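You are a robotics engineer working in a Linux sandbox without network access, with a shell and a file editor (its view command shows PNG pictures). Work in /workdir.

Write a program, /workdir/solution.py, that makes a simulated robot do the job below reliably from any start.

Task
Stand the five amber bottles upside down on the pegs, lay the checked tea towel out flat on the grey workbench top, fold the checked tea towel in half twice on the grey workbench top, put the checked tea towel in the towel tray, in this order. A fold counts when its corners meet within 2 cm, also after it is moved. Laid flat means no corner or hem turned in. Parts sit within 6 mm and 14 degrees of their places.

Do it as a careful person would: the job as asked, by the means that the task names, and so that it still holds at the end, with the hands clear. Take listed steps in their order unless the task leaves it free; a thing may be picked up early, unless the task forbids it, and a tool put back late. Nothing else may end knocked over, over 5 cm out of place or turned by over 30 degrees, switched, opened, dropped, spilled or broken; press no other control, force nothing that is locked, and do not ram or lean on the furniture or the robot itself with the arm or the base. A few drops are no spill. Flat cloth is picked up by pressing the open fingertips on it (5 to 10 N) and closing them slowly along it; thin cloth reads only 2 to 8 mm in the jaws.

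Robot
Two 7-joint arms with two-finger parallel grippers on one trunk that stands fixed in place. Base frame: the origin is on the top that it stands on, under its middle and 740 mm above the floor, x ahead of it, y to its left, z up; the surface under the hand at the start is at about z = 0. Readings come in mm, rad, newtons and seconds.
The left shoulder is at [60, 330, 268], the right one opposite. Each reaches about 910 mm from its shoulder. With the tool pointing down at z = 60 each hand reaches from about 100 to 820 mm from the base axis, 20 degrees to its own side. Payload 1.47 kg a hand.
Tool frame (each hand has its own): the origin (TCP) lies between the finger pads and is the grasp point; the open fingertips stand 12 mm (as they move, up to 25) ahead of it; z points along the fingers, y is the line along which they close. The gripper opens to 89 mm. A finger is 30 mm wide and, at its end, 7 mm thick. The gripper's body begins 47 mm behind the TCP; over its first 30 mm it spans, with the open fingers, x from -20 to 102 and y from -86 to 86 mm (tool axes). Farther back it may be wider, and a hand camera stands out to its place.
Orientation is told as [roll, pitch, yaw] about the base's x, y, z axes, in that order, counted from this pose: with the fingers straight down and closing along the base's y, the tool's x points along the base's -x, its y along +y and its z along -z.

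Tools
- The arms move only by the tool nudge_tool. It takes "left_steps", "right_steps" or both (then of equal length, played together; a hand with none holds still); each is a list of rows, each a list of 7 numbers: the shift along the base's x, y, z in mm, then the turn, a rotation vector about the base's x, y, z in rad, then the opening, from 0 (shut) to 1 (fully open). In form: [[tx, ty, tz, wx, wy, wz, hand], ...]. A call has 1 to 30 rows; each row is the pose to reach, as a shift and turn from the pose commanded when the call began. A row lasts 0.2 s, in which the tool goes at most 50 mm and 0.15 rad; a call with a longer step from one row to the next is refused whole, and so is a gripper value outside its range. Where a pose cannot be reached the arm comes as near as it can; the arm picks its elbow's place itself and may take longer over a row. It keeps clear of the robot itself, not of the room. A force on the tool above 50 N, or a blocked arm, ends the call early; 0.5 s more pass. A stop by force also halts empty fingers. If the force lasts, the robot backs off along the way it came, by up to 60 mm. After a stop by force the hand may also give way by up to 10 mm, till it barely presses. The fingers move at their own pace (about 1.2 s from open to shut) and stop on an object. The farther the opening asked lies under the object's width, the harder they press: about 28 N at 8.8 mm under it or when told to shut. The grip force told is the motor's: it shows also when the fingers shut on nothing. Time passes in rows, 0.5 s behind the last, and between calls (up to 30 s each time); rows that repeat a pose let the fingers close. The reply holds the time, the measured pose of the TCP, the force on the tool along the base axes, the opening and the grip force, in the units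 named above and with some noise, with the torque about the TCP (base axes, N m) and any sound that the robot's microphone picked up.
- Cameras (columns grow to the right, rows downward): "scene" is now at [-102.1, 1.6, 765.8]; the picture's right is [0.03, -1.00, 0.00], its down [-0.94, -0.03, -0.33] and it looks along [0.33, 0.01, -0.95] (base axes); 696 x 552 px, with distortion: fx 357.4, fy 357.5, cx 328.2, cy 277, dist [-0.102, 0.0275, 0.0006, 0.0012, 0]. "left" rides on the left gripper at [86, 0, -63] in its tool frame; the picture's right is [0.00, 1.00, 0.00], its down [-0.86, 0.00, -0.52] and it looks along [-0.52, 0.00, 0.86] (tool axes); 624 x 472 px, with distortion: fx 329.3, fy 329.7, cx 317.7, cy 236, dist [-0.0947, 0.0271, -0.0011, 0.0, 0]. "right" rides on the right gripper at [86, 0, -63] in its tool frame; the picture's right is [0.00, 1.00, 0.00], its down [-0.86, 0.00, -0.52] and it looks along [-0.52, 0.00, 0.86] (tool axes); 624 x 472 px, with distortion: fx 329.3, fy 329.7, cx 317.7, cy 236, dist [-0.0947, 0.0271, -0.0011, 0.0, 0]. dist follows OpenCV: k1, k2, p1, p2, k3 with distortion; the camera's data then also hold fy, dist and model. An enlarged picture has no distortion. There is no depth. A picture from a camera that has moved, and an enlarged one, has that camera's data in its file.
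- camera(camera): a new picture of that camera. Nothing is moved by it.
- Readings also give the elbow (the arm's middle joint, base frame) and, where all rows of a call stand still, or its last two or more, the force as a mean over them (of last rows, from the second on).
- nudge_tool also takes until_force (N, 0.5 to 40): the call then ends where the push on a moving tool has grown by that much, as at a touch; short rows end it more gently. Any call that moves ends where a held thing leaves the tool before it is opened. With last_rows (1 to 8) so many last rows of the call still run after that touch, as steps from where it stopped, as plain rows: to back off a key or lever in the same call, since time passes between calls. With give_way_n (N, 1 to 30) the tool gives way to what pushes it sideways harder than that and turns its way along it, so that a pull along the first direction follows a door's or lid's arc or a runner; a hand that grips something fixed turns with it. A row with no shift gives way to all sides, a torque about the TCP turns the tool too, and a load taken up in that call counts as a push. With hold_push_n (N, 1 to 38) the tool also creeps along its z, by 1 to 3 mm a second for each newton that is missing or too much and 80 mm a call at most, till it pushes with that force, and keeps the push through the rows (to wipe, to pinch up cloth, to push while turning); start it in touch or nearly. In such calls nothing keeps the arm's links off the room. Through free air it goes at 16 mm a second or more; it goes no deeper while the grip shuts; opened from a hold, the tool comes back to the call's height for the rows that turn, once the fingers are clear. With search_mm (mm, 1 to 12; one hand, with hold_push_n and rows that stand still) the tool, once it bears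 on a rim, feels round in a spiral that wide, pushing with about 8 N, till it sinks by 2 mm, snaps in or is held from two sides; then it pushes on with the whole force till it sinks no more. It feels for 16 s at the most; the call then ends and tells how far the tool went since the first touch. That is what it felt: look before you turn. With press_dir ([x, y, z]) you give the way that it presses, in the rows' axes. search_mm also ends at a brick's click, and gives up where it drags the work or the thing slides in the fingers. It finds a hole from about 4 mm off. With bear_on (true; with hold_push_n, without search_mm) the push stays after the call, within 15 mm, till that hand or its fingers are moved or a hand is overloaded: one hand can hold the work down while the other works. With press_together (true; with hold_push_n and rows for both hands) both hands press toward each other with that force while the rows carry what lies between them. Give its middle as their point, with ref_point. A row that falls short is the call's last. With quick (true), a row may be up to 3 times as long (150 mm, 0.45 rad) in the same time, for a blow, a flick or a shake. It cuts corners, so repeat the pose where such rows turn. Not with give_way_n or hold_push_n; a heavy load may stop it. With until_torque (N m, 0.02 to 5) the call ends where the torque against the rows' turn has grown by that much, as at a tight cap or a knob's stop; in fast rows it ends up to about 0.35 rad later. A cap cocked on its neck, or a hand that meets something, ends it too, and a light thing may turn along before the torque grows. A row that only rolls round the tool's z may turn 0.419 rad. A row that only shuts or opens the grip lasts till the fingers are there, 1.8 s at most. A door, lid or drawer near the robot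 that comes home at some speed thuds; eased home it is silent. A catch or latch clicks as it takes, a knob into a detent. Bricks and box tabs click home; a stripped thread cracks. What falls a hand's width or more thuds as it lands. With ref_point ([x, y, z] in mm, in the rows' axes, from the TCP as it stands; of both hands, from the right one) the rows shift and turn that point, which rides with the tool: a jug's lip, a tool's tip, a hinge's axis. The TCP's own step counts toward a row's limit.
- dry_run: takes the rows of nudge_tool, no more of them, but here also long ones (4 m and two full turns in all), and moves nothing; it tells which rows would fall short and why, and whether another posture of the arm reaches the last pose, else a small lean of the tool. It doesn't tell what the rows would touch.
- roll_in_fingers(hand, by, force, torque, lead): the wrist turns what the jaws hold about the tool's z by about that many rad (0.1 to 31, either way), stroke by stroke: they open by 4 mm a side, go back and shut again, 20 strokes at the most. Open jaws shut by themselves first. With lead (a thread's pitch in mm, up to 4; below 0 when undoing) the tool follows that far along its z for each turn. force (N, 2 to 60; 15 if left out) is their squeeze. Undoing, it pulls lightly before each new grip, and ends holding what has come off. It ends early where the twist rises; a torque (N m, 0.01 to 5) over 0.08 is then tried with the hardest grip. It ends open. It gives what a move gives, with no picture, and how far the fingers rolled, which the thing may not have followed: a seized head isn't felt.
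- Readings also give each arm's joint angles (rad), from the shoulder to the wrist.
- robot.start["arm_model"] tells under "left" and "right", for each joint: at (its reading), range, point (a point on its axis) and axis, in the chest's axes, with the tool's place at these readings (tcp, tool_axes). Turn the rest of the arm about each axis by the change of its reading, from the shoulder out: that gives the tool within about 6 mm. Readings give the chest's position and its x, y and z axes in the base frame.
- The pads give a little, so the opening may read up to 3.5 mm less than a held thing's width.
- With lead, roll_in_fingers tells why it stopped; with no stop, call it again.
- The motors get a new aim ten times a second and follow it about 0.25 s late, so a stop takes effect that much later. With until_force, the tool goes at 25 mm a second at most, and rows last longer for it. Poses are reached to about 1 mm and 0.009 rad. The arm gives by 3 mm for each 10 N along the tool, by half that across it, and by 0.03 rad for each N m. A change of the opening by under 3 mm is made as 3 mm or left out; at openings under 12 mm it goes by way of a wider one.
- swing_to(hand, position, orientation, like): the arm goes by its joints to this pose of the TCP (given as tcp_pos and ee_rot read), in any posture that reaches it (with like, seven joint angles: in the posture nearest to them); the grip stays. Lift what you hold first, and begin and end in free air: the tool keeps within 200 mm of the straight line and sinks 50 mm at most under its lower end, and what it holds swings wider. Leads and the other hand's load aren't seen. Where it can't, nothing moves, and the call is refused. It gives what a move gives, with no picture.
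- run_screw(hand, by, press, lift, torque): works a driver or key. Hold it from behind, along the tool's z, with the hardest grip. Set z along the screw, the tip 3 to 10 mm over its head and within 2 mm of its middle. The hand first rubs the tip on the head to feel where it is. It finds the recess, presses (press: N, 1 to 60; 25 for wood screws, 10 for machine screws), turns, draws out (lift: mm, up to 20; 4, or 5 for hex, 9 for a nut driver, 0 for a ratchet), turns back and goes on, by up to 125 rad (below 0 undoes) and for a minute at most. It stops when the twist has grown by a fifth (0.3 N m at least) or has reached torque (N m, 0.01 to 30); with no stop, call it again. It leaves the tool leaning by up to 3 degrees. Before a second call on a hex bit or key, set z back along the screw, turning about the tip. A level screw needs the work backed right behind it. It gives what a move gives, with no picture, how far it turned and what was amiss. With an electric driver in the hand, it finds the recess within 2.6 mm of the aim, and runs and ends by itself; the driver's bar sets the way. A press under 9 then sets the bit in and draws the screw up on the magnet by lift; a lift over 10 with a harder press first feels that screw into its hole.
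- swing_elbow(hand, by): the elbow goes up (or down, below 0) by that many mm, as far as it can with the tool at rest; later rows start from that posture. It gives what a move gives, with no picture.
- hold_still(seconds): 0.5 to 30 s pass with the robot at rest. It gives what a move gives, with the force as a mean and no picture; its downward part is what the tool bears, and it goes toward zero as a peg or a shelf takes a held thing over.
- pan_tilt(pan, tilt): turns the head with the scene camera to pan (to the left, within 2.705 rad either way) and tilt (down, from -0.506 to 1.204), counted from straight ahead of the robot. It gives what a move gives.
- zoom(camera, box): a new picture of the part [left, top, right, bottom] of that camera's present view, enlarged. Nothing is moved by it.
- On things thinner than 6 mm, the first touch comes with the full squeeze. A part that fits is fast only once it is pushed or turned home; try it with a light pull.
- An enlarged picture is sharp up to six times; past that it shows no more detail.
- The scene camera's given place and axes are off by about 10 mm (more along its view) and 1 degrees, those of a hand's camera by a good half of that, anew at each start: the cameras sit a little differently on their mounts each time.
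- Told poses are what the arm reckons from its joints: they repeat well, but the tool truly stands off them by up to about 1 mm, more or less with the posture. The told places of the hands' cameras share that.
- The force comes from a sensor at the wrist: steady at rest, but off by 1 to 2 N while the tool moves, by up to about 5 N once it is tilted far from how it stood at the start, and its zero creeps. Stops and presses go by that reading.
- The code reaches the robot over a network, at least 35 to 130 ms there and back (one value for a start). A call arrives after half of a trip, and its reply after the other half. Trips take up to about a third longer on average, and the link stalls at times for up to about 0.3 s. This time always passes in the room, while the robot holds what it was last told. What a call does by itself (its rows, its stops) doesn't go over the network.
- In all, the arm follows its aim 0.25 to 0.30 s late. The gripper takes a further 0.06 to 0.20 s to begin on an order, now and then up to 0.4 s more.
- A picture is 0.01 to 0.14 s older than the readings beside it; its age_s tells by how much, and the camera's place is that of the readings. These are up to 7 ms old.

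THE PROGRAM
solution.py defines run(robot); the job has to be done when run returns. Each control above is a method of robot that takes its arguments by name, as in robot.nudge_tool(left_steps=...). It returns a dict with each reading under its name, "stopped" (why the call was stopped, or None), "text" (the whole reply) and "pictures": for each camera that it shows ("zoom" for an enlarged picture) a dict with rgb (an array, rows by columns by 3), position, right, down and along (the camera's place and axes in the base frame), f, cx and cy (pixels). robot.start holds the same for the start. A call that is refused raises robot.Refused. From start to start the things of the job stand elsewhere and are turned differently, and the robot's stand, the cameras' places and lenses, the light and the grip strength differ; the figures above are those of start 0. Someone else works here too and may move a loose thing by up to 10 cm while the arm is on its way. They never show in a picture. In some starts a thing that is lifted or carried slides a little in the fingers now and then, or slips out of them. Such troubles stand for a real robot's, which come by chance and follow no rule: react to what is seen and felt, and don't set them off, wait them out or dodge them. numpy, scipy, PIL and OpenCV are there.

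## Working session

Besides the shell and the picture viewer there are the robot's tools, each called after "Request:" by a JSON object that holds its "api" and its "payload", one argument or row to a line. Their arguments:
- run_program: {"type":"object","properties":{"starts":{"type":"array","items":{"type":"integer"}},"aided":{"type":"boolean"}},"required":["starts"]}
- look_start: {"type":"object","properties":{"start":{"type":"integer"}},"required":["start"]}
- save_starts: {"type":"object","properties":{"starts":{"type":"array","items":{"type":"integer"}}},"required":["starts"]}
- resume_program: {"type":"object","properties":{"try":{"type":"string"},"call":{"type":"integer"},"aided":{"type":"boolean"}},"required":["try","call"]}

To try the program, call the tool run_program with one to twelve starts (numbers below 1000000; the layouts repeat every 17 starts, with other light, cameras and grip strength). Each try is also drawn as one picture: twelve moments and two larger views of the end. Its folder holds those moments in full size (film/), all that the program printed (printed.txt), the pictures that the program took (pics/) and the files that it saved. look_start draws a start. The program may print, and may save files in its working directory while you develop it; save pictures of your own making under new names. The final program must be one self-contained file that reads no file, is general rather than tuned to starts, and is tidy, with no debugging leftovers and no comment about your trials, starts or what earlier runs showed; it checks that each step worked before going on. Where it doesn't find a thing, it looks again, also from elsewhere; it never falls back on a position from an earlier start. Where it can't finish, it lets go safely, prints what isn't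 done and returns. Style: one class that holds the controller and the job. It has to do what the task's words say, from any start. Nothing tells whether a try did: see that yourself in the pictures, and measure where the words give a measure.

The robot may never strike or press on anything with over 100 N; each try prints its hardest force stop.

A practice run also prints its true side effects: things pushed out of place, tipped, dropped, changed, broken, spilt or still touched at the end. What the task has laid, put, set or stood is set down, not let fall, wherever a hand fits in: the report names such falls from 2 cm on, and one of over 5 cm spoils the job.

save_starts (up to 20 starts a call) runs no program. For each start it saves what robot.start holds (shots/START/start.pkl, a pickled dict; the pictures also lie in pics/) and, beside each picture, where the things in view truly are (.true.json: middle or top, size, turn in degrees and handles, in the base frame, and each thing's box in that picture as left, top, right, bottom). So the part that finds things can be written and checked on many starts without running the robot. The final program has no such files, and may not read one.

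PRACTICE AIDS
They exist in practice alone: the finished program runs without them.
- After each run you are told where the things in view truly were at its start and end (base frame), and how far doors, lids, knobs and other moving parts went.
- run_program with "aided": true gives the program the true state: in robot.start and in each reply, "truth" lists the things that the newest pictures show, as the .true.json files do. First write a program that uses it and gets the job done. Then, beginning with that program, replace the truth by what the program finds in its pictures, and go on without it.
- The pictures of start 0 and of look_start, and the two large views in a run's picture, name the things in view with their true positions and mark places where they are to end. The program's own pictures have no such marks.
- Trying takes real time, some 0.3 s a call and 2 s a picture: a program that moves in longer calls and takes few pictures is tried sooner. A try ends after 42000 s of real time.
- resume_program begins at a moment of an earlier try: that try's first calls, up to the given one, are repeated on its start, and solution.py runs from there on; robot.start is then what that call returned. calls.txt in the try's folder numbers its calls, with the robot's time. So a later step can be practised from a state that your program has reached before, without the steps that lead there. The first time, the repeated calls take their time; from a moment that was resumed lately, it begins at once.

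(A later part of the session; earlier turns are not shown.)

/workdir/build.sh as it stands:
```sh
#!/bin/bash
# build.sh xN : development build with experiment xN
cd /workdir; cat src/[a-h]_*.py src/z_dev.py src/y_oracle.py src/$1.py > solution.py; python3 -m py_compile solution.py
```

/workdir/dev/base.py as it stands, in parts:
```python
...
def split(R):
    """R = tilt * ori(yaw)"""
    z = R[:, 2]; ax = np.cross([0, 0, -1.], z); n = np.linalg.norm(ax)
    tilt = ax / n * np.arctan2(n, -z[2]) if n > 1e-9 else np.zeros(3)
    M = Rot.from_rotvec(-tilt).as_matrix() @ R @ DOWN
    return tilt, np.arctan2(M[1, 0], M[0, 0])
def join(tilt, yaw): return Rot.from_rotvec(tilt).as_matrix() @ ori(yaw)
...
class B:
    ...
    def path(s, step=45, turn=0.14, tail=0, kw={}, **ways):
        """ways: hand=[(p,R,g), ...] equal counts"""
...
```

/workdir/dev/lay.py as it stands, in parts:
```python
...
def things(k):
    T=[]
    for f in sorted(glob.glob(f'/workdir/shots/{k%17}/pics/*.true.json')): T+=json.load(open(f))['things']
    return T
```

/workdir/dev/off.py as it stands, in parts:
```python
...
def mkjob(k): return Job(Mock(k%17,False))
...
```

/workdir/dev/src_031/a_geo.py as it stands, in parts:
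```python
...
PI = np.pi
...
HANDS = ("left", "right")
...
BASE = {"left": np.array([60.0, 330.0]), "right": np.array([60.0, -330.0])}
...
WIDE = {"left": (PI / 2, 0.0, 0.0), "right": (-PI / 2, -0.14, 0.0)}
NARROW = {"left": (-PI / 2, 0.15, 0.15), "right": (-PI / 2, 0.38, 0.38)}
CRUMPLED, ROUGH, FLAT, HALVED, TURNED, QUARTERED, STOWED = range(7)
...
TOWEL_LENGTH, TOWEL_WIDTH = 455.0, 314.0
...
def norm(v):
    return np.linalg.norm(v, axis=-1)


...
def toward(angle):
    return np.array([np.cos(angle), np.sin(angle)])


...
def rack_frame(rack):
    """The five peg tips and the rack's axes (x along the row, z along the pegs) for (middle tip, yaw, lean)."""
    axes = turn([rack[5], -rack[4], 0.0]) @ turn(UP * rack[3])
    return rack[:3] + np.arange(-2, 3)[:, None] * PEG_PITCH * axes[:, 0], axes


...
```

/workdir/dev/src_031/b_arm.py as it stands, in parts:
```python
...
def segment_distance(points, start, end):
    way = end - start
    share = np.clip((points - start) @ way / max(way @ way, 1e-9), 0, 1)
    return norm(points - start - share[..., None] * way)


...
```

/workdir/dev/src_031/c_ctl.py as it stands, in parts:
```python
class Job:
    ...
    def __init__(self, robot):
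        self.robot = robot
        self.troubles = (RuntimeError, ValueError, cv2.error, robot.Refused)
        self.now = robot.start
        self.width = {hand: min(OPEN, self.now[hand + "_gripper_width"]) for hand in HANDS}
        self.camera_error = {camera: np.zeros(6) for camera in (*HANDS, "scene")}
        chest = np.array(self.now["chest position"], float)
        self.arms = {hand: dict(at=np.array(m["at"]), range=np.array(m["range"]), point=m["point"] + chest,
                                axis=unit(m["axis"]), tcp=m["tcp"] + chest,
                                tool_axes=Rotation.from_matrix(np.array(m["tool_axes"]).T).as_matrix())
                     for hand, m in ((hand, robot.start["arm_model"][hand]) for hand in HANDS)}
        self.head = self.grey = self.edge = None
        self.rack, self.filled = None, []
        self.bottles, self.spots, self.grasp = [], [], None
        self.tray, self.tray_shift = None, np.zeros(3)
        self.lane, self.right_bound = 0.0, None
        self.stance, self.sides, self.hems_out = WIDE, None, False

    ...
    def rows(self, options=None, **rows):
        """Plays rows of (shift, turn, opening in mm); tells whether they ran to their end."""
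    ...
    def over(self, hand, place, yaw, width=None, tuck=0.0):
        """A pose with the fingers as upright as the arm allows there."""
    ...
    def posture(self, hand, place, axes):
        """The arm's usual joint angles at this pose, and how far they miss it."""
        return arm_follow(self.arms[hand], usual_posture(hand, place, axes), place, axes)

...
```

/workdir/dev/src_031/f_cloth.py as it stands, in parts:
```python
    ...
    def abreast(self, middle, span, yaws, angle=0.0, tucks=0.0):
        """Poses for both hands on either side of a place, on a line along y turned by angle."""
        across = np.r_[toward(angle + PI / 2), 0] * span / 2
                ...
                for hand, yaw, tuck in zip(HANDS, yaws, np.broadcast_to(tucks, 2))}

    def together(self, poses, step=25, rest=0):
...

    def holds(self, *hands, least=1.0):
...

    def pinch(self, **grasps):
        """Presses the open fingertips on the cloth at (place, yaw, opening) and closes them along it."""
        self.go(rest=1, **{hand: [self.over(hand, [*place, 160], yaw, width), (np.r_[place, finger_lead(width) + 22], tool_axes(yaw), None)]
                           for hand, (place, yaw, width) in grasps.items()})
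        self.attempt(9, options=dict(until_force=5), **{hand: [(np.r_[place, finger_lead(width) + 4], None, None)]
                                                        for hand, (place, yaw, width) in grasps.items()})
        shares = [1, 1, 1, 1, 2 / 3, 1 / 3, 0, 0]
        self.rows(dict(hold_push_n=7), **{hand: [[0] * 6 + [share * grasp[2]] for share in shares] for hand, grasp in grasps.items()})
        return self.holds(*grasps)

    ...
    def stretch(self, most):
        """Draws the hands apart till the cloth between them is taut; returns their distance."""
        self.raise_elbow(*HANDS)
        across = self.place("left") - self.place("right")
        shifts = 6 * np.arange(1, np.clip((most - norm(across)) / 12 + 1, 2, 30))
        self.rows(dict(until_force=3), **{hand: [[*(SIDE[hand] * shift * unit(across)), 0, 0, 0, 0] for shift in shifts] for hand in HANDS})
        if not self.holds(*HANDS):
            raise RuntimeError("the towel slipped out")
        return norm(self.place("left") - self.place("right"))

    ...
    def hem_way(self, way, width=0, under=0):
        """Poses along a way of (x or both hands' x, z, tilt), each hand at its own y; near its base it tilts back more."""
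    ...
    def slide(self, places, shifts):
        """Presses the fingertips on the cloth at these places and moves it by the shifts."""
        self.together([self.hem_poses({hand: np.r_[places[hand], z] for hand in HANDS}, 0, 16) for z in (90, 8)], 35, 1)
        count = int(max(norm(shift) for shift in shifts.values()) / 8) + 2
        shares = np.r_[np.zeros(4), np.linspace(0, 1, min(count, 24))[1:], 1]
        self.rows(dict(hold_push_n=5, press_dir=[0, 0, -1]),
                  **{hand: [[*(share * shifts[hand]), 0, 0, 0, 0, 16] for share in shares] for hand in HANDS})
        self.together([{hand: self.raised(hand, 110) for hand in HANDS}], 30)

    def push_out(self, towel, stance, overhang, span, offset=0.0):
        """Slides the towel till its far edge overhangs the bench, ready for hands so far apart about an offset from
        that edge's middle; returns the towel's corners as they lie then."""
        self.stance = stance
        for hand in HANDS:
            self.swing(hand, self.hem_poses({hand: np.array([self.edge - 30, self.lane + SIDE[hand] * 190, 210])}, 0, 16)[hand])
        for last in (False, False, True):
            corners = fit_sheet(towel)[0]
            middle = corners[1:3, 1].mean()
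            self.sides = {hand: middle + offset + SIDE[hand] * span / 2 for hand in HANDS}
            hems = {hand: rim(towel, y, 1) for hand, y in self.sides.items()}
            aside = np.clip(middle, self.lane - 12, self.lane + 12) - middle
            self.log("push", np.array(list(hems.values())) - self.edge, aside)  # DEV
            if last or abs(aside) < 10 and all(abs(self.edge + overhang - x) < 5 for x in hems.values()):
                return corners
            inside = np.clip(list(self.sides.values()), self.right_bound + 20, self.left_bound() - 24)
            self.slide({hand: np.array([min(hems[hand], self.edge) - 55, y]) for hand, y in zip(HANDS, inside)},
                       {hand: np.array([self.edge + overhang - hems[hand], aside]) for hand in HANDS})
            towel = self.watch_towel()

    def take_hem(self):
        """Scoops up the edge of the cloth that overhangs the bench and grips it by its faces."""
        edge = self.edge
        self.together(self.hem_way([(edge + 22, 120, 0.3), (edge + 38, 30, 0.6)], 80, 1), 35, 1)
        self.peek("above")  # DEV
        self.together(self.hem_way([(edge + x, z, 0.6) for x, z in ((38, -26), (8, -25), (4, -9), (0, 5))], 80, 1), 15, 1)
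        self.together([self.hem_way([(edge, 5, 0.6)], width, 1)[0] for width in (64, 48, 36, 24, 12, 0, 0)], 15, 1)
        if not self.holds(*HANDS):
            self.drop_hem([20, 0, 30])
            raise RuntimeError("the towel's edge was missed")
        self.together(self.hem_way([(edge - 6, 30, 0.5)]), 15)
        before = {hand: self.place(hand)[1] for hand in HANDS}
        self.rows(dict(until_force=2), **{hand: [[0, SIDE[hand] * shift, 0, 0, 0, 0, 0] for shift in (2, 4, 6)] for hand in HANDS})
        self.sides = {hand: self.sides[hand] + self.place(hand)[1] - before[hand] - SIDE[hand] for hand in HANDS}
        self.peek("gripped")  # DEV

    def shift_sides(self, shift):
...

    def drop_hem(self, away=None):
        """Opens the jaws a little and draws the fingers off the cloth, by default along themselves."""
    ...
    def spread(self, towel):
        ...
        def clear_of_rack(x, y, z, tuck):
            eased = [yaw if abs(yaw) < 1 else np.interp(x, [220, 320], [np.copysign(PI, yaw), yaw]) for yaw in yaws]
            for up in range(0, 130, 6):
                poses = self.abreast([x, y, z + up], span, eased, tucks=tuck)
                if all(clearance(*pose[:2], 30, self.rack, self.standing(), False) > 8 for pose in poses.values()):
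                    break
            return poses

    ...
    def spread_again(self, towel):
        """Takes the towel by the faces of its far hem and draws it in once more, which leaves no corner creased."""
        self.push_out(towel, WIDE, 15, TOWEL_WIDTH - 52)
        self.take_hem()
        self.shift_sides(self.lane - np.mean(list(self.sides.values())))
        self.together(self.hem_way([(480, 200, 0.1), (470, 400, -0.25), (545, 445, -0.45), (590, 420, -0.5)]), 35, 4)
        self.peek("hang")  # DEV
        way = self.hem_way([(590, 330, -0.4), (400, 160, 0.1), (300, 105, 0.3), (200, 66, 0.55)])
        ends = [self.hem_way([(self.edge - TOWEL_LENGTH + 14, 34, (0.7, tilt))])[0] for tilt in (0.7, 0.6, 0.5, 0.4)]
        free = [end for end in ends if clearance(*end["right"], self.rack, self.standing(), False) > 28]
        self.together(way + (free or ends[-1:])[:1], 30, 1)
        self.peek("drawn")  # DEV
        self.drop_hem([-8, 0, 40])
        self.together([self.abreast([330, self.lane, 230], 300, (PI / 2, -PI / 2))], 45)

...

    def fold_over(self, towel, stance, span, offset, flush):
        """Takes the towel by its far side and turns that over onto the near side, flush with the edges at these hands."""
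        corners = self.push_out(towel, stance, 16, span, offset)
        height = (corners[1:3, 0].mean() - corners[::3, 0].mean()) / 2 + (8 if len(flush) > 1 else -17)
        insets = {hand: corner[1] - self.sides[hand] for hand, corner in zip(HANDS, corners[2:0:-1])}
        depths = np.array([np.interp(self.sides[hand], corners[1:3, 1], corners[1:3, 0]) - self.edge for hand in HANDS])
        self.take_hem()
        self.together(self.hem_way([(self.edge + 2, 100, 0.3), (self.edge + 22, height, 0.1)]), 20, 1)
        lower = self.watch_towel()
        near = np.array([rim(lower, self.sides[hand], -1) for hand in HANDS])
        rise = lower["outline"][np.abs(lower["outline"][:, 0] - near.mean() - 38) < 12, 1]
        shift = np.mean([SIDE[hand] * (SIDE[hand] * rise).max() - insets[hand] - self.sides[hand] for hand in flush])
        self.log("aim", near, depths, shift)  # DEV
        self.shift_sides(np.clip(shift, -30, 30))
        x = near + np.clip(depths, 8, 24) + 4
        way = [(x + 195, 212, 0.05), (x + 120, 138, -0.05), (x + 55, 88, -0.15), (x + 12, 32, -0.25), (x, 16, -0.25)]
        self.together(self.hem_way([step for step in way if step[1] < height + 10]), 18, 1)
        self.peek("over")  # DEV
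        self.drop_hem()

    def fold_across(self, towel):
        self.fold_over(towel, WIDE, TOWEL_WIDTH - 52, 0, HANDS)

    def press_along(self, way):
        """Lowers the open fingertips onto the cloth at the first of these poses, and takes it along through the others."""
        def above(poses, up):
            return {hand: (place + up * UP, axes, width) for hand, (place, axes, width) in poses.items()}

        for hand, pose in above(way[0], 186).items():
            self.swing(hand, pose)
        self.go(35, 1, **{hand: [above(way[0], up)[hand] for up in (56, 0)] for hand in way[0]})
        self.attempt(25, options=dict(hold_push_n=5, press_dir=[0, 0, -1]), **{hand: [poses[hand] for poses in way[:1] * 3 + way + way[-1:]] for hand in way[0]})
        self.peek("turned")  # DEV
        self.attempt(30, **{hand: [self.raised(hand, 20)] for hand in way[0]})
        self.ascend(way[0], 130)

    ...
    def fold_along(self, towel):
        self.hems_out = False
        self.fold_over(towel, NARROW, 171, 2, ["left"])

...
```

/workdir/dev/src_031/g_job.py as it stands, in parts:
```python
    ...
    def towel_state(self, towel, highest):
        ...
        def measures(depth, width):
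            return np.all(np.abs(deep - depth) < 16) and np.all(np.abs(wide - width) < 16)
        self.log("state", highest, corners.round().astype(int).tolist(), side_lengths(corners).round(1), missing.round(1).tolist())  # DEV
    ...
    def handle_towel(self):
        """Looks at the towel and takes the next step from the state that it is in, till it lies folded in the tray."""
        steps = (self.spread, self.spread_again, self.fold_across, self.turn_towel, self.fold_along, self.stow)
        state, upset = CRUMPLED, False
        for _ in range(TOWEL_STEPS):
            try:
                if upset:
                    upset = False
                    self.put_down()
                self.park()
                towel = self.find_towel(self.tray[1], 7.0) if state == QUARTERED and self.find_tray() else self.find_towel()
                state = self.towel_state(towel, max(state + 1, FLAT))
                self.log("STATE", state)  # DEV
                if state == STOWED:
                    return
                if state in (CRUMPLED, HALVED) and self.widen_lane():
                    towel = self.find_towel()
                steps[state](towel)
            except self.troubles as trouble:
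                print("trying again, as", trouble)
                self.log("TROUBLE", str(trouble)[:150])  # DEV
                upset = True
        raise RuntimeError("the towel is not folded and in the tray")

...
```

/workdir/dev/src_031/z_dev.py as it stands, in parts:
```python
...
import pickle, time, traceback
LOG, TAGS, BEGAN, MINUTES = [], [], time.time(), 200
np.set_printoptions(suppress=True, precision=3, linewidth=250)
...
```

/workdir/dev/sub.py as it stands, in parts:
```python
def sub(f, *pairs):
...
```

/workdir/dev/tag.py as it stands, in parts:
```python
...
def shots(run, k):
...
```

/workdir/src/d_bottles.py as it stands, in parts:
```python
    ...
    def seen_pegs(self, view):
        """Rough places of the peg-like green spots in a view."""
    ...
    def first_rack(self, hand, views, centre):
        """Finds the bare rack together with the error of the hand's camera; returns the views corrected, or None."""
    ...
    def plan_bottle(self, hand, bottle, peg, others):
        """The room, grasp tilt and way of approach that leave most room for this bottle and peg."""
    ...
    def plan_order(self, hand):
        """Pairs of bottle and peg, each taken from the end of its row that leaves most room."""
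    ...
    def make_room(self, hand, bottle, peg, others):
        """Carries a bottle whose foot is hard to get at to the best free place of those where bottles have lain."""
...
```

```bash
cd /workdir; cat dev/fl.py | head -40; cat > /tmp/mc.py <<'EOF'
import sys; part=int(sys.argv[1]); sys.argv=['x']
exec(open('/workdir/dev/fl.py').read().split('\nif __name__')[0])
import glob, re, pickle
L={}
for d in sorted(glob.glob('/workdir/runs/025_start*')+glob.glob('/workdir/runs/029_start*')+glob.glob('/workdir/runs/031_start*')):
    k=int(d.split('_start')[1]); 
    if k in (88,91,47): continue
    lines=open(d+'/log.txt').read().split('\n')
    cal=[l for l in lines if l.startswith('   cal')]
    if not cal: continue
    rack=np.array(eval(cal[0].split('] ')[1]+(']' if not cal[0].split('] ')[1].endswith(']') else '')))
    B=[]
    for l in lines:
        if l.startswith('   order'): break
        if l.startswith('   bottle'):
            x=eval(l[10:].split('] ')[0]+']'); lev=float(l.split('] ')[1].split()[0])
            b=(np.r_[x[:2],lev],np.r_[toward(x[2]),0])
            B=[o for o in B if norm(o[0]-b[0])>20]+[b]
    if len(B)==5: L[k%17]=(rack,B)
print(sorted(L)) if part==0 else None
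rng=np.random.default_rng(part)
for k in sorted(L)[part::2]:
    rack,B=L[k]; j=mkjob(k); j.log=lambda *a: None; j.rack=rack; j.filled=[]; j.bottles=B; j.spots=list(B)
    j.now=dict(j.now); j.now['left_joint angles']=j.posture('left',*j.over('left',[440,330,320],PI)[:2])[0].tolist()
    order=j.plan_order('right'); b0,peg=order[0]; rest=[b for b in B if b is not b0]
    res=[]
    while len(res)<14:
        a=rng.uniform(0,2*PI); r=rng.uniform(40,100); nb=(b0[0]+np.r_[r*toward(a),0],b0[1])
        pts=nb[0]+np.outer(np.linspace(0,92,8),nb[1])
        if any(segment_distance(pts,f,f+92*ax).min()<40 for f,ax in rest) or pts[:,0].max()>530: continue
        tips,fr=rack_frame(rack); q=np.abs((pts-tips[2])@fr)[:,:2]-[135,35]
        if norm(np.maximum(q,0)).min()<20 or norm(pts[:,:2]-BASE['right']).min()<85: continue
        room=j.plan_bottle('right',nb,peg,rest)[0]
        if room>=-4: res.append('ok'); continue
        out=[]; j.log=lambda *a: out.append(a); j.swing=lambda *a: None; j.take_bottle=lambda *a: False
        try: j.make_room('right',nb,peg,rest); res.append('mr%d'%out[-1][2])
        except RuntimeError: res.append('FAIL%s(%d,%d)'%(nb[0][:2].round().astype(int).tolist(),out[-1][1],out[-1][2]))
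    print(k,b0[0][:2].round(),rack[[0,1,3]].round(1),' '.join(res),flush=True)
EOF
(python3 /tmp/mc.py 0 > /tmp/o0 2>&1 &  python3 /tmp/mc.py 1 > /tmp/o1 2>&1; wait); cat /tmp/o0 /tmp/o1
```

```text
"""fl.py run caller nth starts: towel pictures of a caller with outline, corners and truth"""
exec(open('/workdir/dev/tm.py').read().split("if __name__")[0])
import re
def lane(run,k):
    l=[x for x in open(f'/workdir/runs/{run}_start{k}/log.txt') if x.startswith('   bench')][0]; return float(l.split()[1]), float(l.split()[-1])
def truth(t):
    c=[x for x in t['truth'] if 'checked' in x['name'] and 'own_corners' in x]
    return np.array(c[0]['own_corners']) if c else None
def panel(run,k,t,g,sheet=False,x0=100,x1=620,hw=260):
    j=mkjob(k); e,y=lane(run,k); y=int(y); p=plan_view(mk(j,t)); tw=towel_view(p,g,e); im=draw(p,tw,y,sheet,x0,x1,hw); c=truth(t)
    if c is not None:
        for i,q in enumerate(c): cv2.putText(im,str(i),(int(y+hw-1-q[1])-5,int(x1-1-q[0])+5),0,.7,(255,0,255) if q[2]<30 else (0,255,255),2)
    return im
def grey_of(run,k):
    T=shots(run,k); return bench_grey(mk(mkjob(k),[t for t in T if t['tag']=='survey_bench'][0]))
if __name__=='__main__':
    run=sys.argv[1]; ims=[]; names=[]
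    for a in sys.argv[4:]:
        k,ns=a.split(':'); k=int(k); T=shots(run,k); g=grey_of(run,k)
        for n in ns.split(','):
            t=[t for t in T if t['n']==int(n)][0]; sh=sys.argv[3]=='s'; ims.append(panel(run,k,t,g,sh,20 if sh else 100)); names.append(f'{k}#{n}')
    save(ims,int(sys.argv[2]),min(520,1900//int(sys.argv[2])),names=names)
[0, 1, 2, 3, 4, 5, 6, 8, 9, 10, 11, 12, 13, 14, 15]
0 [ 403. -189.] [ 275.8 -320.7    1.4] ok ok ok ok ok ok ok ok ok ok ok ok ok ok
2 [ 402. -193.] [ 308.  -228.2    1.4] ok ok ok ok ok ok ok ok ok ok ok ok ok ok
4 [ 326. -368.] [ 241.1 -186.2    1.8] ok mr12 ok ok mr12 mr12 ok mr12 mr12 mr12 ok ok ok ok
6 [ 377. -386.] [ 247.6 -209.2    1.4] ok ok ok ok ok ok ok ok ok ok ok ok ok mr12
9 [ 411. -406.] [ 281.2 -338.7    1.8] ok ok ok ok ok ok ok ok ok ok ok ok ok ok
11 [ 409. -275.] [ 240.  -348.6    1. ] ok ok ok ok ok ok ok ok ok ok ok ok ok ok
13 [ 363. -191.] [ 226.4 -244.1    1.5] ok ok ok ok ok ok ok ok ok ok ok ok ok ok
15 [ 393. -373.] [ 236.1 -182.4    1.4] ok ok ok ok ok ok ok ok ok ok ok ok ok ok
1 [ 413. -281.] [ 232.2 -357.8    1.6] ok ok ok ok ok ok ok ok ok ok ok ok ok ok
3 [ 407. -371.] [ 263.1 -239.1    2.9] ok ok ok ok ok ok ok ok ok ok ok ok ok ok
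5 [ 370. -170.] [ 226.8 -277.8    1.3] ok ok ok ok ok ok ok ok ok ok ok ok ok ok
8 [ 405. -494.] [ 229.9 -384.6    1.5] ok ok ok ok ok ok ok ok ok ok ok ok ok ok
10 [ 374. -377.] [ 226.2 -206.5    0.1] ok ok ok ok ok mr12 mr12 ok ok ok ok ok ok ok
12 [ 415. -373.] [ 367.7 -358.5    1.6] ok ok ok ok ok ok ok ok ok ok ok ok ok ok
14 [ 392. -259.] [ 291.8 -386.6    1.3] ok ok ok ok ok ok ok ok ok ok ok ok ok ok
```

```bash
cd /workdir; cat > /tmp/t.py <<'EOF'
import sys; ks=sys.argv[1:]; sys.argv=['x']
exec(open('/workdir/dev/fl.py').read().split('\nif __name__')[0])
import glob
sys.path.insert(0,'/workdir/dev'); from lay import things
for a in ks:
    run,k=a.split(':'); k=int(k); d=f'/workdir/runs/{run}_start{k}'; A=shots(run,k)
    T=[t for t in A if t['tag']=='survey_rack'][:3]
    j=mkjob(k); out=[]; j.log=lambda *a: out.append(a)
    F=[t for t in A if t['tag']=='find_rack' and t['n']<T[0]['n']][-1]
    centre=np.median(j.seen_pegs(mk(j,F)),0)
    ok=j.first_rack('right',[mk(j,t) for t in T],centre)
    old=eval([l for l in open(d+'/log.txt') if l.startswith('   cal')][0].split('] ')[1])
    tr=[t for t in things(k) if 'rack' in t['name']][0]
    print(k,bool(ok),'new',out[-1][2].round(1),'old',old[:4],'true',tr['centre'],tr['yaw'],np.round(out[-1][3],2),'centre',centre.round())
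    if k==47: print([ (t['n'],t['tag']) for t in A if t['n']<40]); print(open(d+'/log.txt').read().split('\n   cal')[0][-1500:])
EOF
(python3 /tmp/t.py 025:47 031:95 > /tmp/o0 2>&1 &  python3 /tmp/t.py 031:99 031:96 031:100 > /tmp/o1 2>&1; wait); cut -c1-220 /tmp/o0 /tmp/o1
```

```text
47 False new [ 227.2 -243.9   93.9    1.5   -0.     0. ] old [222.95, -295.9, 93.87, 1.48] true [227.0, -244.0, 52.0] -95.0 [1. 1. 1. 1. 0.] centre [ 221. -348.   65.]
[(3, 'calibrate_head'), (5, 'calibrate_head'), (6, 'calibrate_head'), (8, 'calibrate_head'), (9, 'calibrate_head'), (11, 'calibrate_head'), (12, 'calibrate_head'), (14, 'calibrate_head'), (15, 'calibrate_head'), (19, 'fi
d zoom t=16.8 r2  
#15 calibrate_head zoom t=16.8 r2  
#16 calibrate_head nudge t=18.8 r7  l[590.1, 135.0, 221.0][0.002, -0.195, -3.141] F[0.2, -0.2, 0.0] w88.9 q[0.23, 0.5, 0.13, 1.37, 0.01, 1.46, 0.35] r[589.8, -135.4, 221.4][-0.004, -0.196, 3.138] F[0.0, -0.1, 0.3] w88.9 
   head [1.77, 3.57, -5.2] [-5.53, 1.43, -9.07] -0.01 [0.27, 0.46]
#17 stand_bottles swing t=21.9 r12  l[440.2, 330.0, 319.9][-0.002, 0.002, 3.14] F[0.4, 0.4, -0.1] w88.9 q[0.03, -0.34, -0.02, 2.12, -0.01, 1.36, 0.01]
#18 stand_bottles swing t=23.5 r8  r[479.3, -390.3, 299.7][0.0, -0.002, 3.14] F[-0.1, -0.1, 0.2] w88.9 q[-0.07, -0.19, -0.07, 2.03, -0.01, 1.3, -0.13]
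#19 find_rack camer t=23.5 r3  
#20 survey_rack swing t=26.1 r11  r[235.8, -349.3, 254.6][0.583, -0.145, 1.787] F[0.1, -0.2, -0.2] w88.9 q[-0.11, -0.5, 0.05, 2.44, -0.02, 1.81, 1.23]
#21 survey_rack nudge t=27.2 r4  r[236.3, -349.3, 254.7][0.583, -0.147, 1.789] F[0.2, -0.2, 0.0] w88.9 q[-0.11, -0.5, 0.05, 2.44, -0.02, 1.81, 1.23]
#22 survey_rack camer t=27.2 r2  
#23 survey_rack nudge t=30.0 r12  r[235.6, -349.0, 255.3][0.075, -0.601, 3.016] F[0.1, -0.2, 0.0] w88.9 q[0.13, -0.5, -0.16, 2.43, -0.07, 1.82, 0.12]
#24 survey_rack camer t=30.0 r3  
#25 survey_rack nudge t=32.8 r12  r[236.5, -349.0, 254.9][-0.552, -0.262, -1.977] F[0.0, -0.2, 0.1] w88.9 q[0.38, -0.53, -0.37, 2.43, -0.12, 1.83, -0.97]
#26 survey_rack camer t=32.8 r2  
   rack True [223.16, -295.03, 92.57, 1.47, -0.0, 0.01] [0.44, 0.67, 0.83]
95 True new [ 226.2 -206.5   93.7    0.1    0.    -0. ] old [226.23, -206.51, 93.72, 0.12] true [226.0, -207.0, 52.0] -173.0 [1. 1. 1. 1. 1.] centre [ 230. -201.   65.]
99 True new [ 291.8 -386.6   94.     1.3    0.    -0. ] old [291.8, -386.6, 94.3, 1.33] true [292.0, -387.0, 52.0] -103.0 [1. 1. 1. 1. 1.] centre [ 294. -388.   65.]
96 True new [ 239.8 -348.7   94.     1.     0.    -0. ] old [240.04, -348.65, 94.22, 0.97] true [240.0, -349.0, 52.0] 56.0 [1. 1. 1. 1. 1.] centre [ 271. -307.   65.]
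100 True new [ 235.8 -182.2   94.8    1.4    0.    -0. ] old [236.11, -182.43, 95.07, 1.35] true [237.0, -182.0, 52.0] 78.0 [1. 1. 1. 1. 1.] centre [ 229. -233.   65.]
```

```bash
cd /workdir; cat > /tmp/e.py <<'EOF'
exec(open('/workdir/dev/sub.py').read())
sub('f_cloth.py',
'self.rows(dict(hold_push_n=7), **{hand: [[0] * 6','self.rows(dict(hold_push_n=8), **{hand: [[0] * 6',
'for z in (90, 8)], 35, 1)','for z in (90, 6)], 35, 1)',
'self.rows(dict(hold_push_n=5, press_dir=[0, 0, -1]),','self.rows(dict(hold_push_n=8, press_dir=[0, 0, -1]),',
'options=dict(hold_push_n=5, press_dir','options=dict(hold_push_n=7, press_dir',
'''            for up in range(0, 130, 6):
                poses = self.abreast([x, y, z + up], span, eased, tucks=tuck)''',
'''            slack = np.interp(x, [220, 400], [16, 0])
            for up in range(0, 130, 6):
                poses = self.abreast([x, y, z + up], max(176, span - slack), eased, tucks=tuck)''',
('    def fold_over(self','        insets ='),'''    def fold_over(self, towel, stance, overhang, span, offset, flush, trim):
        """Takes the towel by its far side and turns that over onto the near side, flush with the edges at these hands;
        trim (x, y) makes up for how the cloth settles."""
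        corners = self.push_out(towel, stance, overhang, span, offset)
        height = (corners[1:3, 0].mean() - corners[::3, 0].mean()) / 2 + (8 if len(flush) > 1 else -17)
''',
'''        self.shift_sides(np.clip(shift, -30, 30))
        x = near + np.clip(depths, 8, 24) + 4''','''        self.shift_sides(np.clip(shift, -30, 30) + trim[1])
        x = near + np.clip(depths, 8, 24) + trim[0]''',
'self.fold_over(towel, WIDE, TOWEL_WIDTH - 52, 0, HANDS)','self.fold_over(towel, WIDE, 16, TOWEL_WIDTH - 52, 0, HANDS, (0, -4))',
'self.fold_over(towel, NARROW, 171, 2, ["left"])','self.fold_over(towel, NARROW, 19, 171, 2, ["left"], (4, 0))',
'all(abs(self.edge + overhang - x) < 5 for x in hems.values())','all(abs(self.edge + overhang - x) < 4.5 for x in hems.values())')
sub('g_job.py',
'return np.all(np.abs(deep - depth) < 16) and np.all(np.abs(wide - width) < 16)','return np.all(np.abs(np.r_[deep - depth, wide - width] - 3) < 19)',
'state, upset = CRUMPLED, False','state, upset, rough_rounds = CRUMPLED, False, 0',
'''                self.log("STATE", state)  # DEV
''','''                rough_rounds = rough_rounds + 1 if state == ROUGH else 0
                if rough_rounds > 3:
                    state, rough_rounds = CRUMPLED, 0
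                self.log("STATE", state)  # DEV
''')
EOF
python3 /tmp/e.py; for k in 85 86 87 89 90 93 96 99 100; do echo "== $k: $(grep -a 'STATE\|TROUBLE' runs/031_start$k/log.txt | sed 's/   STATE //; s/   TROUBLE / T:/' | cut -c1-30 | tr '\n' ' ') $(grep -a '^#' runs/031_start$k/log.txt | tail -1 | cut -c1-40) real $(grep -a '^#' runs/031_start$k/log.txt | grep -o ' r[0-9]* ' | tr -d 'r' | awk '{s+=$1} END {print s/60}')"; done; ls runs/031_start86; head -5 runs/031_start86/calls.txt | cut -c1-400
```

```text
== 85: 0 1 1 2 3 0 1 1  #474 drop_hem nudge t=1013.6 r12  l[101. real 199.083
== 86: 0 1 1 2 3 4 5 6  #385 find_tray zoom t=703.4 r3   real 110.317
== 87: 0 0 1 2 3 4 5 6  #398 find_tray zoom t=784.2 r3   real 150.683
== 89: 0  T:stopped in row 27 (right ha 0 1  T:the towel's edge was missed 2 3 4 5 6  #409 find_tray zoom t=862.4 r3   real 164.2
== 90: 0 1 2 3 4 5 6  #355 find_tray zoom t=654.0 r3   real 113.767
== 93: 0 0 1 2  T:the towel's edge was missed 2  T:the towel's edge was missed 2  T:the towel's edge was missed 2 3 4 0 2 3 4  T:stopped in row 8 (left hand  #573 put_down nudge t=1188.3 r39  r[300. real 199.383
== 96: 0 2 3 4 5 6  #315 find_tray zoom t=607.1 r4   real 92.1
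== 99: 0 1 2 3 4 5 6  #332 find_tray zoom t=611.9 r3   real 100.283
== 100: 0 1 2 3 4 5 6  #346 find_tray zoom t=634.9 r3   real 104.333
calls.txt
film
film.png
log.txt
pics
printed.txt
solution.py
tags.pkl
1 3.5 s swing_to
2 7.0 s swing_to
3 7.1 s camera
4 8.9 s nudge_tool
5 8.9 s zoom
```

```bash
cd /workdir; tail -42 runs/031_start93/log.txt | sed 's/ q\[[^]]*\]//g' | cut -c1-260
```

```text
   push [12.4, 14.36] 0.0
#562 together nudge t=1162.8 r6  l[552.6, 33.6, 67.8][-0.607, -0.129, -1.484] F[-0.2, -0.4, 0.4] w80.0 r[552.8, -145.8, 69.2][-0.637, 0.307, -1.796] F[0.1, 0.0, 0.5] w80.4
#563 together nudge t=1165.6 r11  l[514.4, 32.6, 42.5][-0.602, -0.12, -1.485] F[-0.4, 0.1, 0.0] w80.0 r[516.4, -145.5, 44.7][-0.63, 0.312, -1.792] F[-0.2, 0.1, 0.9] w80.4
#564 together nudge t=1167.8 r21  l[553.2, 35.2, 27.5][-0.609, -0.122, -1.484] F[-0.5, -0.1, 0.5] w1.3 r[554.9, -148.9, 30.8][-0.641, 0.312, -1.794] F[-1.1, -0.1, 5.8] w2.7
#565 together nudge t=1168.8 r12  l[544.2, 35.3, 53.0][-0.501, -0.133, -1.499] F[-0.1, -0.4, 0.3] w1.3 r[544.0, -149.1, 53.5][-0.53, 0.328, -1.761] F[-0.2, -0.3, 0.6] w2.3
#566 take_hem nudge t=1170.1 r13 stopped in row 3 (right hand): the force on the tool changed by as much as was asked; the commanded pose now lies on the row's line, as far along as t l[544.0, 37.7, 53.2][-0.501, -0.134, -1.498] F[-0.2, -1.4, 0.2] w1.3 r[544.8
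#567 together nudge t=1172.3 r19  l[562.4, 36.5, 171.6][-0.105, -0.148, -1.555] F[0.1, -0.5, 0.3] w0.8 r[562.6, -151.4, 172.8][-0.103, 0.382, -1.608] F[-0.5, 0.8, 1.3] w2.3
#568 see_towel zoom t=1172.3 r2  
   aim [323.0, 320.28] [12.23, 12.73] -13.8
#569 together nudge t=1174.8 r25 stopped in row 8 (left hand): the held thing left the tool; the commanded pose is now the measured one l[457.7, 22.9, 162.9][0.054, -0.148, -1.581] F[-0.1, -0.2, 0.6] w0.0 r[455.2, -165.3, 165.5][0.049, 0.379, -1.553] F[-0.4, 0
   TROUBLE stopped in row 8 (left hand): the held thing left the tool; the commanded pose is now the measured one
#570 let_go nudge t=1177.1 r22  l[453.8, 33.9, 237.8][0.056, -0.148, -1.581] F[0.0, -0.3, 0.5] w50.0
#571 attempt_swing swing t=1181.3 r35  l[469.7, 230.8, 320.0][-0.003, 0.003, 1.942] F[-0.1, -0.2, 0.1] w50.0
#572 ascend nudge t=1182.9 r12  r[455.5, -165.6, 219.9][0.0, -0.004, -1.563] F[0.3, 0.9, 1.1] w2.3
#573 put_down nudge t=1188.3 r39  r[300.6, -58.9, 70.9][0.005, 0.003, 3.14] F[0.1, 0.5, 1.1] w2.3
Traceback (most recent call last):
  File "solution.py", line 1810, in run
    experiment(job)
    ~~~~~~~~~~^^^^^
  File "solution.py", line 1832, in experiment
    job.work()
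    ~~~~~~~~^^
  File "solution.py", line 1767, in work
    self.handle_towel()
    ~~~~~~~~~~~~~~~~~^^
  File "solution.py", line 1732, in handle_towel
    self.put_down()
    ~~~~~~~~~~~~~^^
  File "solution.py", line 1421, in put_down
    self.let_go([holder], 50)
    ~~~~~~~~~~~^^^^^^^^^^^^^^
  File "solution.py", line 1409, in let_go
    self.rows(**{hand: [[*(-back * self.pose(hand)[1][:, 2]), 0, 0, 0, width] for back in (0, 0, 10, 35, 75)] for hand in hands})
    ~~~~~~~~~^^^^^^^^^^^^^^^^^^^^^^^^^^^^^^^^^^^^^^^^^^^^^^^^^^^^^^^^^^^^^^^^^^^^^^^^^^^^^^^^^^^^^^^^^^^^^^^^^^^^^^^^^^^^^^^^^^^^
  File "solution.py", line 563, in rows
    stopped = self.call("nudge_tool", **steps, **(options or {}))["stopped"]
              ~~~~~~~~~^^^^^^^^^^^^^^^^^^^^^^^^^^^^^^^^^^^^^^^^^^
  File "solution.py", line 1789, in _dev_call
    if t - BEGAN > 60 * MINUTES: raise TimeoutError('dev limit')
                                 ^^^^^^^^^^^^^^^^^^^^^^^^^^^^^^^
TimeoutError: dev limit
```

```bash
cd /workdir; cat > /tmp/g.py <<'EOF'
import glob,re
for d in sorted(glob.glob('/workdir/runs/03[01]_start*')):
    L=open(d+'/log.txt').read().split('\n'); st=None; out=[]; push=None
    for i,l in enumerate(L):
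        if l.startswith('   STATE'): st=l.split()[1]
        if l.startswith('   push'): push=l.split('[')[1].split(']')[0]
        if l.startswith('   TROUBLE'): out.append('T:'+l[11:24]+l[-200:][40:52])
        if ' take_hem nudge' in l:
            P=[x for x in L[:i] if x.startswith('#') and 'nudge' in x]
            out.append('%s[%s]%s'%(st,','.join(str(round(float(v))) for v in push.split(',')),'/'.join(re.findall(r' w([\d.]+)',P[-1]))))
    print(d[-11:],' '.join(out))
EOF
python3 /tmp/g.py
```

```text
030_start68 1[14,14]2.0/2.0 2[18,16]2.0/2.0 4[13,15]2.3/2.3 5[22,20]3.1/4.3
030_start69 1[16,13]1.9/1.9 2[18,17]1.9/1.9 4[15,14]2.3/2.3 5[23,22]4.6/4.2
030_start70 1[14,20]2.1/2.1 1[14,15]2.1/2.1 2[16,15]2.3/6.3 4[15,12]2.7/2.3 5[21,17]9.7/4.0
030_start71 T:the towel sli T:no trailing c
030_start72 2[15,10]2.1/2.1 4[14,14]2.8/2.4 5[22,22]4.5/3.8
030_start73 1[14,17]2.0/2.0 2[19,16]1.6/2.0 4[14,16]2.4/2.4 5[23,21]4.4/4.4
030_start74 
030_start75 1[13,12]2.0/2.0 1[16,23]2.0/2.0 1[13,10]2.0/2.0 2[14,13]2.0/2.0 4[14,15]2.4/2.4 5[21,21]4.4/4.4
030_start76 1[17,10]2.0/2.0 2[16,16]2.0/2.0 4[13,17]2.4/2.4 5[22,22]4.4/4.4
030_start77 1[14,14]1.9/1.9 2[16,14]1.9/1.9 4[13,17]2.5/2.5 5[21,21]4.3/4.3
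030_start82 T:the towel sli 1[15,15]1.4/2.2 2[17,15]2.2/2.2 4[14,16]2.5/2.5
030_start83 1[19,14]2.1/2.1 2[18,12]2.1/2.1 4[14,15]2.9/2.5 5[25,21]4.4/4.0
31_start100 1[15,12]2.1/2.1 2[15,16]2.1/2.1 4[15,14]2.3/2.3 5[21,20]4.4/3.9
031_start85 1[14,15]2.0/2.0 1[17,13]2.5/2.0 2[15,16]2.0/2.0 1[19,16]2.0/2.5 1[20,16]1.5/2.8
031_start86 1[17,15]2.0/2.0 1[15,14]2.0/2.0 2[15,15]2.0/2.0 4[16,17]2.3/2.3 5[20,22]4.3/4.1
031_start87 1[14,17]2.0/2.0 2[16,15]1.6/2.0 4[14,15]2.9/2.3 5[20,18]4.4/4.0
031_start88 T:the pegs were T:the pegs were T:the pegs were T:the pegs were T:the pegs were T:the pegs were T:the pegs were
031_start89 T:stopped in ro): the force T:the towel's e 2[12,18]11.9/2.2 4[15,15]2.5/2.5 5[21,16]4.3/4.0
031_start90 1[16,15]3.0/1.9 2[17,12]1.9/1.9 4[16,15]2.2/2.2 5[23,23]4.4/4.4
031_start91 T:the pegs were T:the pegs were T:the pegs were T:the pegs were T:the pegs were T:the pegs were T:the pegs were T:the pegs were
031_start93 1[18,11]2.1/2.1 T:the towel's e T:the towel's e T:the towel's e 2[19,11]2.1/2.1 4[14,14]2.1/2.3 2[16,9]2.1/2.1 4[12,14]1.3/2.3 T:stopped in ro the held th
031_start95 
031_start96 2[17,14]1.9/1.9 4[15,14]2.9/2.4 5[20,22]4.3/4.1
031_start99 1[16,13]2.2/2.2 2[17,17]2.2/2.2 4[14,16]2.5/2.5 5[20,18]4.3/4.0
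```

```bash
cd /workdir; cat > /tmp/e.py <<'EOF'
exec(open('/workdir/dev/sub.py').read())
sub('f_cloth.py',
('    def fold_over(self','        insets ='),'''    def fold_over(self, corners, lift, flush, trim, thickness=1.0):
        """Takes the pushed-out towel by its far side and turns that over onto the near side, flush with the edges at
        these hands; it lifts that side by half the towel and lift, and trim (x, y) makes up for how the cloth settles."""
        height = (corners[1:3, 0].mean() - corners[::3, 0].mean()) / 2 + lift
''',
'''        self.take_hem()
        self.together(self.hem_way([(self.edge + 2, 100, 0.3)''','''        self.take_hem(thickness)
        self.together(self.hem_way([(self.edge + 2, 100, 0.3)''',
'self.fold_over(towel, WIDE, 16, TOWEL_WIDTH - 52, 0, HANDS, (0, -4))','self.fold_over(self.push_out(towel, WIDE, 16, TOWEL_WIDTH - 52), lift=8, flush=HANDS, trim=(0, -4))',
'self.fold_over(towel, NARROW, 19, 171, 2, ["left"], (4, 0))','self.fold_over(self.push_out(towel, NARROW, 19, 171, 2), lift=-17, flush=["left"], trim=(4, 0), thickness=2.15)',
'''    def take_hem(self):
        """Scoops up the edge of the cloth that overhangs the bench and grips it by its faces."""''','''    def take_hem(self, thickness=1.0):
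        """Scoops up the edge of the cloth that overhangs the bench and grips it by its faces; jaws that read less than
        this thickness have missed a layer."""''',
'''        if not self.holds(*HANDS):
            self.drop_hem([20, 0, 30])
''','''        self.misses = 0 if self.holds(*HANDS, least=1.0 if self.misses else thickness) else self.misses + 1
        if self.misses:
            self.drop_hem([20, 0, 30])
''',
'''        self.stance = stance
''','''        self.stance = stance
        overhang += (0, 5, -3)[self.misses % 3]
''')
sub('c_ctl.py','self.stance, self.sides, self.hems_out = WIDE, None, False','self.stance, self.sides, self.misses, self.hems_out = WIDE, None, 0, False')
EOF
python3 /tmp/e.py; grep -n "w2\.\|w3\b\|max(3" dev/kin.py | head -3; grep -a -A14 "STATE 4" runs/031_start93/log.txt | head -40 | sed 's/ q\[[^]]*\]//g' | cut -c1-220
```

```text
58:                q0 = s.q[h]; s.q[h], ep, er = s.arm[h].ik(s.q[h], org[h][0] + r[:3], Rot.from_rotvec(r[3:6]).as_matrix() @ org[h][1]); s.w[h] = max(3, r[6] * 88.8)
   STATE 4
#440 push_out swing t=884.3 r20  l[507.7, 134.5, 237.1][0.002, -0.148, -1.576] F[0.2, -0.1, 0.3] w79.6
#441 push_out swing t=885.8 r7  r[507.2, -257.8, 237.8][-0.002, 0.382, -1.572] F[-0.3, 0.5, 1.2] w80.0
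   push [3.4, 0.4] 0.0
#442 together nudge t=888.2 r14  l[482.0, 38.2, 34.2][-0.005, -0.15, -1.572] F[0.1, -0.3, 0.3] w16.4 r[482.6, -146.1, 37.3][-0.002, 0.379, -1.571] F[-0.2, 0.1, 0.8] w15.5
#443 slide nudge t=890.2 r26  l[495.2, 37.7, 29.7][-0.004, -0.15, -1.572] F[-1.2, -0.8, 4.5] w16.4 r[498.5, -146.0, 30.0][-0.002, 0.379, -1.573] F[-1.1, -0.1, 4.2] w15.5
#444 together nudge t=891.7 r12  l[495.5, 37.9, 137.6][0.003, -0.152, -1.573] F[0.1, -0.1, 0.3] w16.4 r[498.0, -146.3, 139.5][0.0, 0.379, -1.571] F[-0.4, 0.6, 0.9] w15.5
#445 see_towel zoom t=891.7 r2  
   push [14.47, 14.23] 0.0
#446 together nudge t=894.2 r10  l[552.6, 36.3, 67.9][-0.606, -0.119, -1.487] F[-0.2, -0.1, 0.4] w80.4 r[553.8, -143.2, 69.4][-0.632, 0.311, -1.789] F[-0.3, -0.8, 0.7] w79.6
#447 together nudge t=897.0 r19  l[514.2, 35.8, 42.5][-0.606, -0.126, -1.487] F[-0.2, 0.0, 0.3] w80.4 r[516.4, -143.0, 44.6][-0.633, 0.312, -1.798] F[-0.4, -0.6, 0.2] w79.6
#448 together nudge t=899.3 r28  l[553.2, 37.2, 29.6][-0.611, -0.129, -1.482] F[-1.0, -0.4, 5.4] w2.1 r[554.1, -146.5, 29.7][-0.64, 0.31, -1.789] F[-1.3, -0.4, 3.6] w2.3
#449 together nudge t=901.0 r28  l[544.3, 38.0, 50.2][-0.504, -0.127, -1.494] F[-0.2, 0.0, 0.3] w2.1 r[545.7, -146.3, 54.0][-0.531, 0.333, -1.758] F[-0.3, -0.2, 0.3] w2.3
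#450 take_hem nudge t=902.4 r19 stopped in row 3 (right hand): the force on the tool changed by as much as was asked; the commanded pose now lies on the row's line, as far along as t l[543.9, 39.8, 51.0][-0.504, -0.127, 
#451 together nudge t=904.6 r31  l[562.9, 38.7, 173.1][-0.099, -0.148, -1.56] F[0.0, -0.5, 0.1] w1.7 r[562.8, -148.9, 175.8][-0.107, 0.377, -1.614] F[-0.6, 0.9, 0.3] w2.3
--
   STATE 4
#556 push_out swing t=1151.2 r11  l[507.9, 134.6, 236.2][-0.002, -0.147, -1.571] F[0.0, -0.2, 0.4] w80.0
#557 push_out swing t=1153.3 r5  r[507.2, -258.4, 239.0][-0.005, 0.381, -1.571] F[-0.1, 0.6, 1.5] w80.0
   push [-3.14, 2.04] 0.0
#558 together nudge t=1155.8 r9  l[479.0, 38.3, 34.7][0.003, -0.15, -1.571] F[-0.1, -0.2, 0.6] w15.5 r[482.7, -145.8, 36.0][0.005, 0.379, -1.567] F[0.2, 0.7, 1.7] w15.5
#559 slide nudge t=1157.9 r17  l[498.0, 36.9, 29.7][0.002, -0.15, -1.573] F[-1.8, -0.4, 5.5] w16.0 r[496.9, -145.9, 30.4][0.005, 0.379, -1.567] F[-0.1, 0.9, 1.9] w15.5
#560 together nudge t=1160.1 r10  l[498.5, 38.2, 136.9][0.003, -0.15, -1.571] F[0.0, -0.3, 0.3] w15.5 r[497.6, -145.4, 139.0][0.005, 0.379, -1.567] F[0.0, 0.5, 1.2] w15.5
#561 see_towel zoom t=1160.1 r2  
   push [12.4, 14.36] 0.0
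#562 together nudge t=1162.8 r6  l[552.6, 33.6, 67.8][-0.607, -0.129, -1.484] F[-0.2, -0.4, 0.4] w80.0 r[552.8, -145.8, 69.2][-0.637, 0.307, -1.796] F[0.1, 0.0, 0.5] w80.4
#563 together nudge t=1165.6 r11  l[514.4, 32.6, 42.5][-0.602, -0.12, -1.485] F[-0.4, 0.1, 0.0] w80.0 r[516.4, -145.5, 44.7][-0.63, 0.312, -1.792] F[-0.2, 0.1, 0.9] w80.4
#564 together nudge t=1167.8 r21  l[553.2, 35.2, 27.5][-0.609, -0.122, -1.484] F[-0.5, -0.1, 0.5] w1.3 r[554.9, -148.9, 30.8][-0.641, 0.312, -1.794] F[-1.1, -0.1, 5.8] w2.7
#565 together nudge t=1168.8 r12  l[544.2, 35.3, 53.0][-0.501, -0.133, -1.499] F[-0.1, -0.4, 0.3] w1.3 r[544.0, -149.1, 53.5][-0.53, 0.328, -1.761] F[-0.2, -0.3, 0.6] w2.3
#566 take_hem nudge t=1170.1 r13 stopped in row 3 (right hand): the force on the tool changed by as much as was asked; the commanded pose now lies on the row's line, as far along as t l[544.0, 37.7, 53.2][-0.501, -0.134,
#567 together nudge t=1172.3 r19  l[562.4, 36.5, 171.6][-0.105, -0.148, -1.555] F[0.1, -0.5, 0.3] w0.8 r[562.6, -151.4, 172.8][-0.103, 0.382, -1.608] F[-0.5, 0.8, 1.3] w2.3
```

```bash
cd /workdir; sed -i 's/time.time(), 200/time.time(), 165/' src/z_dev.py; ./build.sh x4; (python3 dev/mk.py q 0 1 2 7 > /tmp/o0 2>&1 & FLAP=left python3 dev/mk.py q 4 6 9 12 > /tmp/o1 2>&1; wait); cat /tmp/o0 /tmp/o1 | grep -v "^   pinch\|move tray\|bench" | cut -c1-170 | head -60
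```

```text
== 0
calls 145 time 335
== 1
calls 146 time 342
== 2
106 fold_along fold_over {'CLEAR right': 7} l[349, 196, 42] r[347, 2, 44]
107 fold_along drop_hem {'CLEAR right': 6} l[340, 203, 86] r[337, -15, 84]
calls 145 time 339
== 7
calls 146 time 340
== 4
20 spread pinch {'CLEAR right': 9} r[287, 2, 23]
21 spread pinch {'CLEAR right': 9} r[287, 2, 23]
64 spread_again drop_hem {'BASE left': 7} l[103, 247, 93] r[97, -22, 94]
65 spread_again ascend {'BASE left': 7} l[103, 247, 180] r[97, -22, 180]
calls 146 time 343
== 6
65 spread_again drop_hem {'BASE left': 7} l[103, 247, 93] r[101, -22, 91]
66 spread_again ascend {'BASE left': 7} l[103, 247, 180] r[101, -22, 180]
calls 155 time 360
== 9
calls 131 time 311
== 12
calls 146 time 338
```

```bash
cd /workdir; ./build.sh x5; cp -r src dev/src_032
```

```text
(no output)
```

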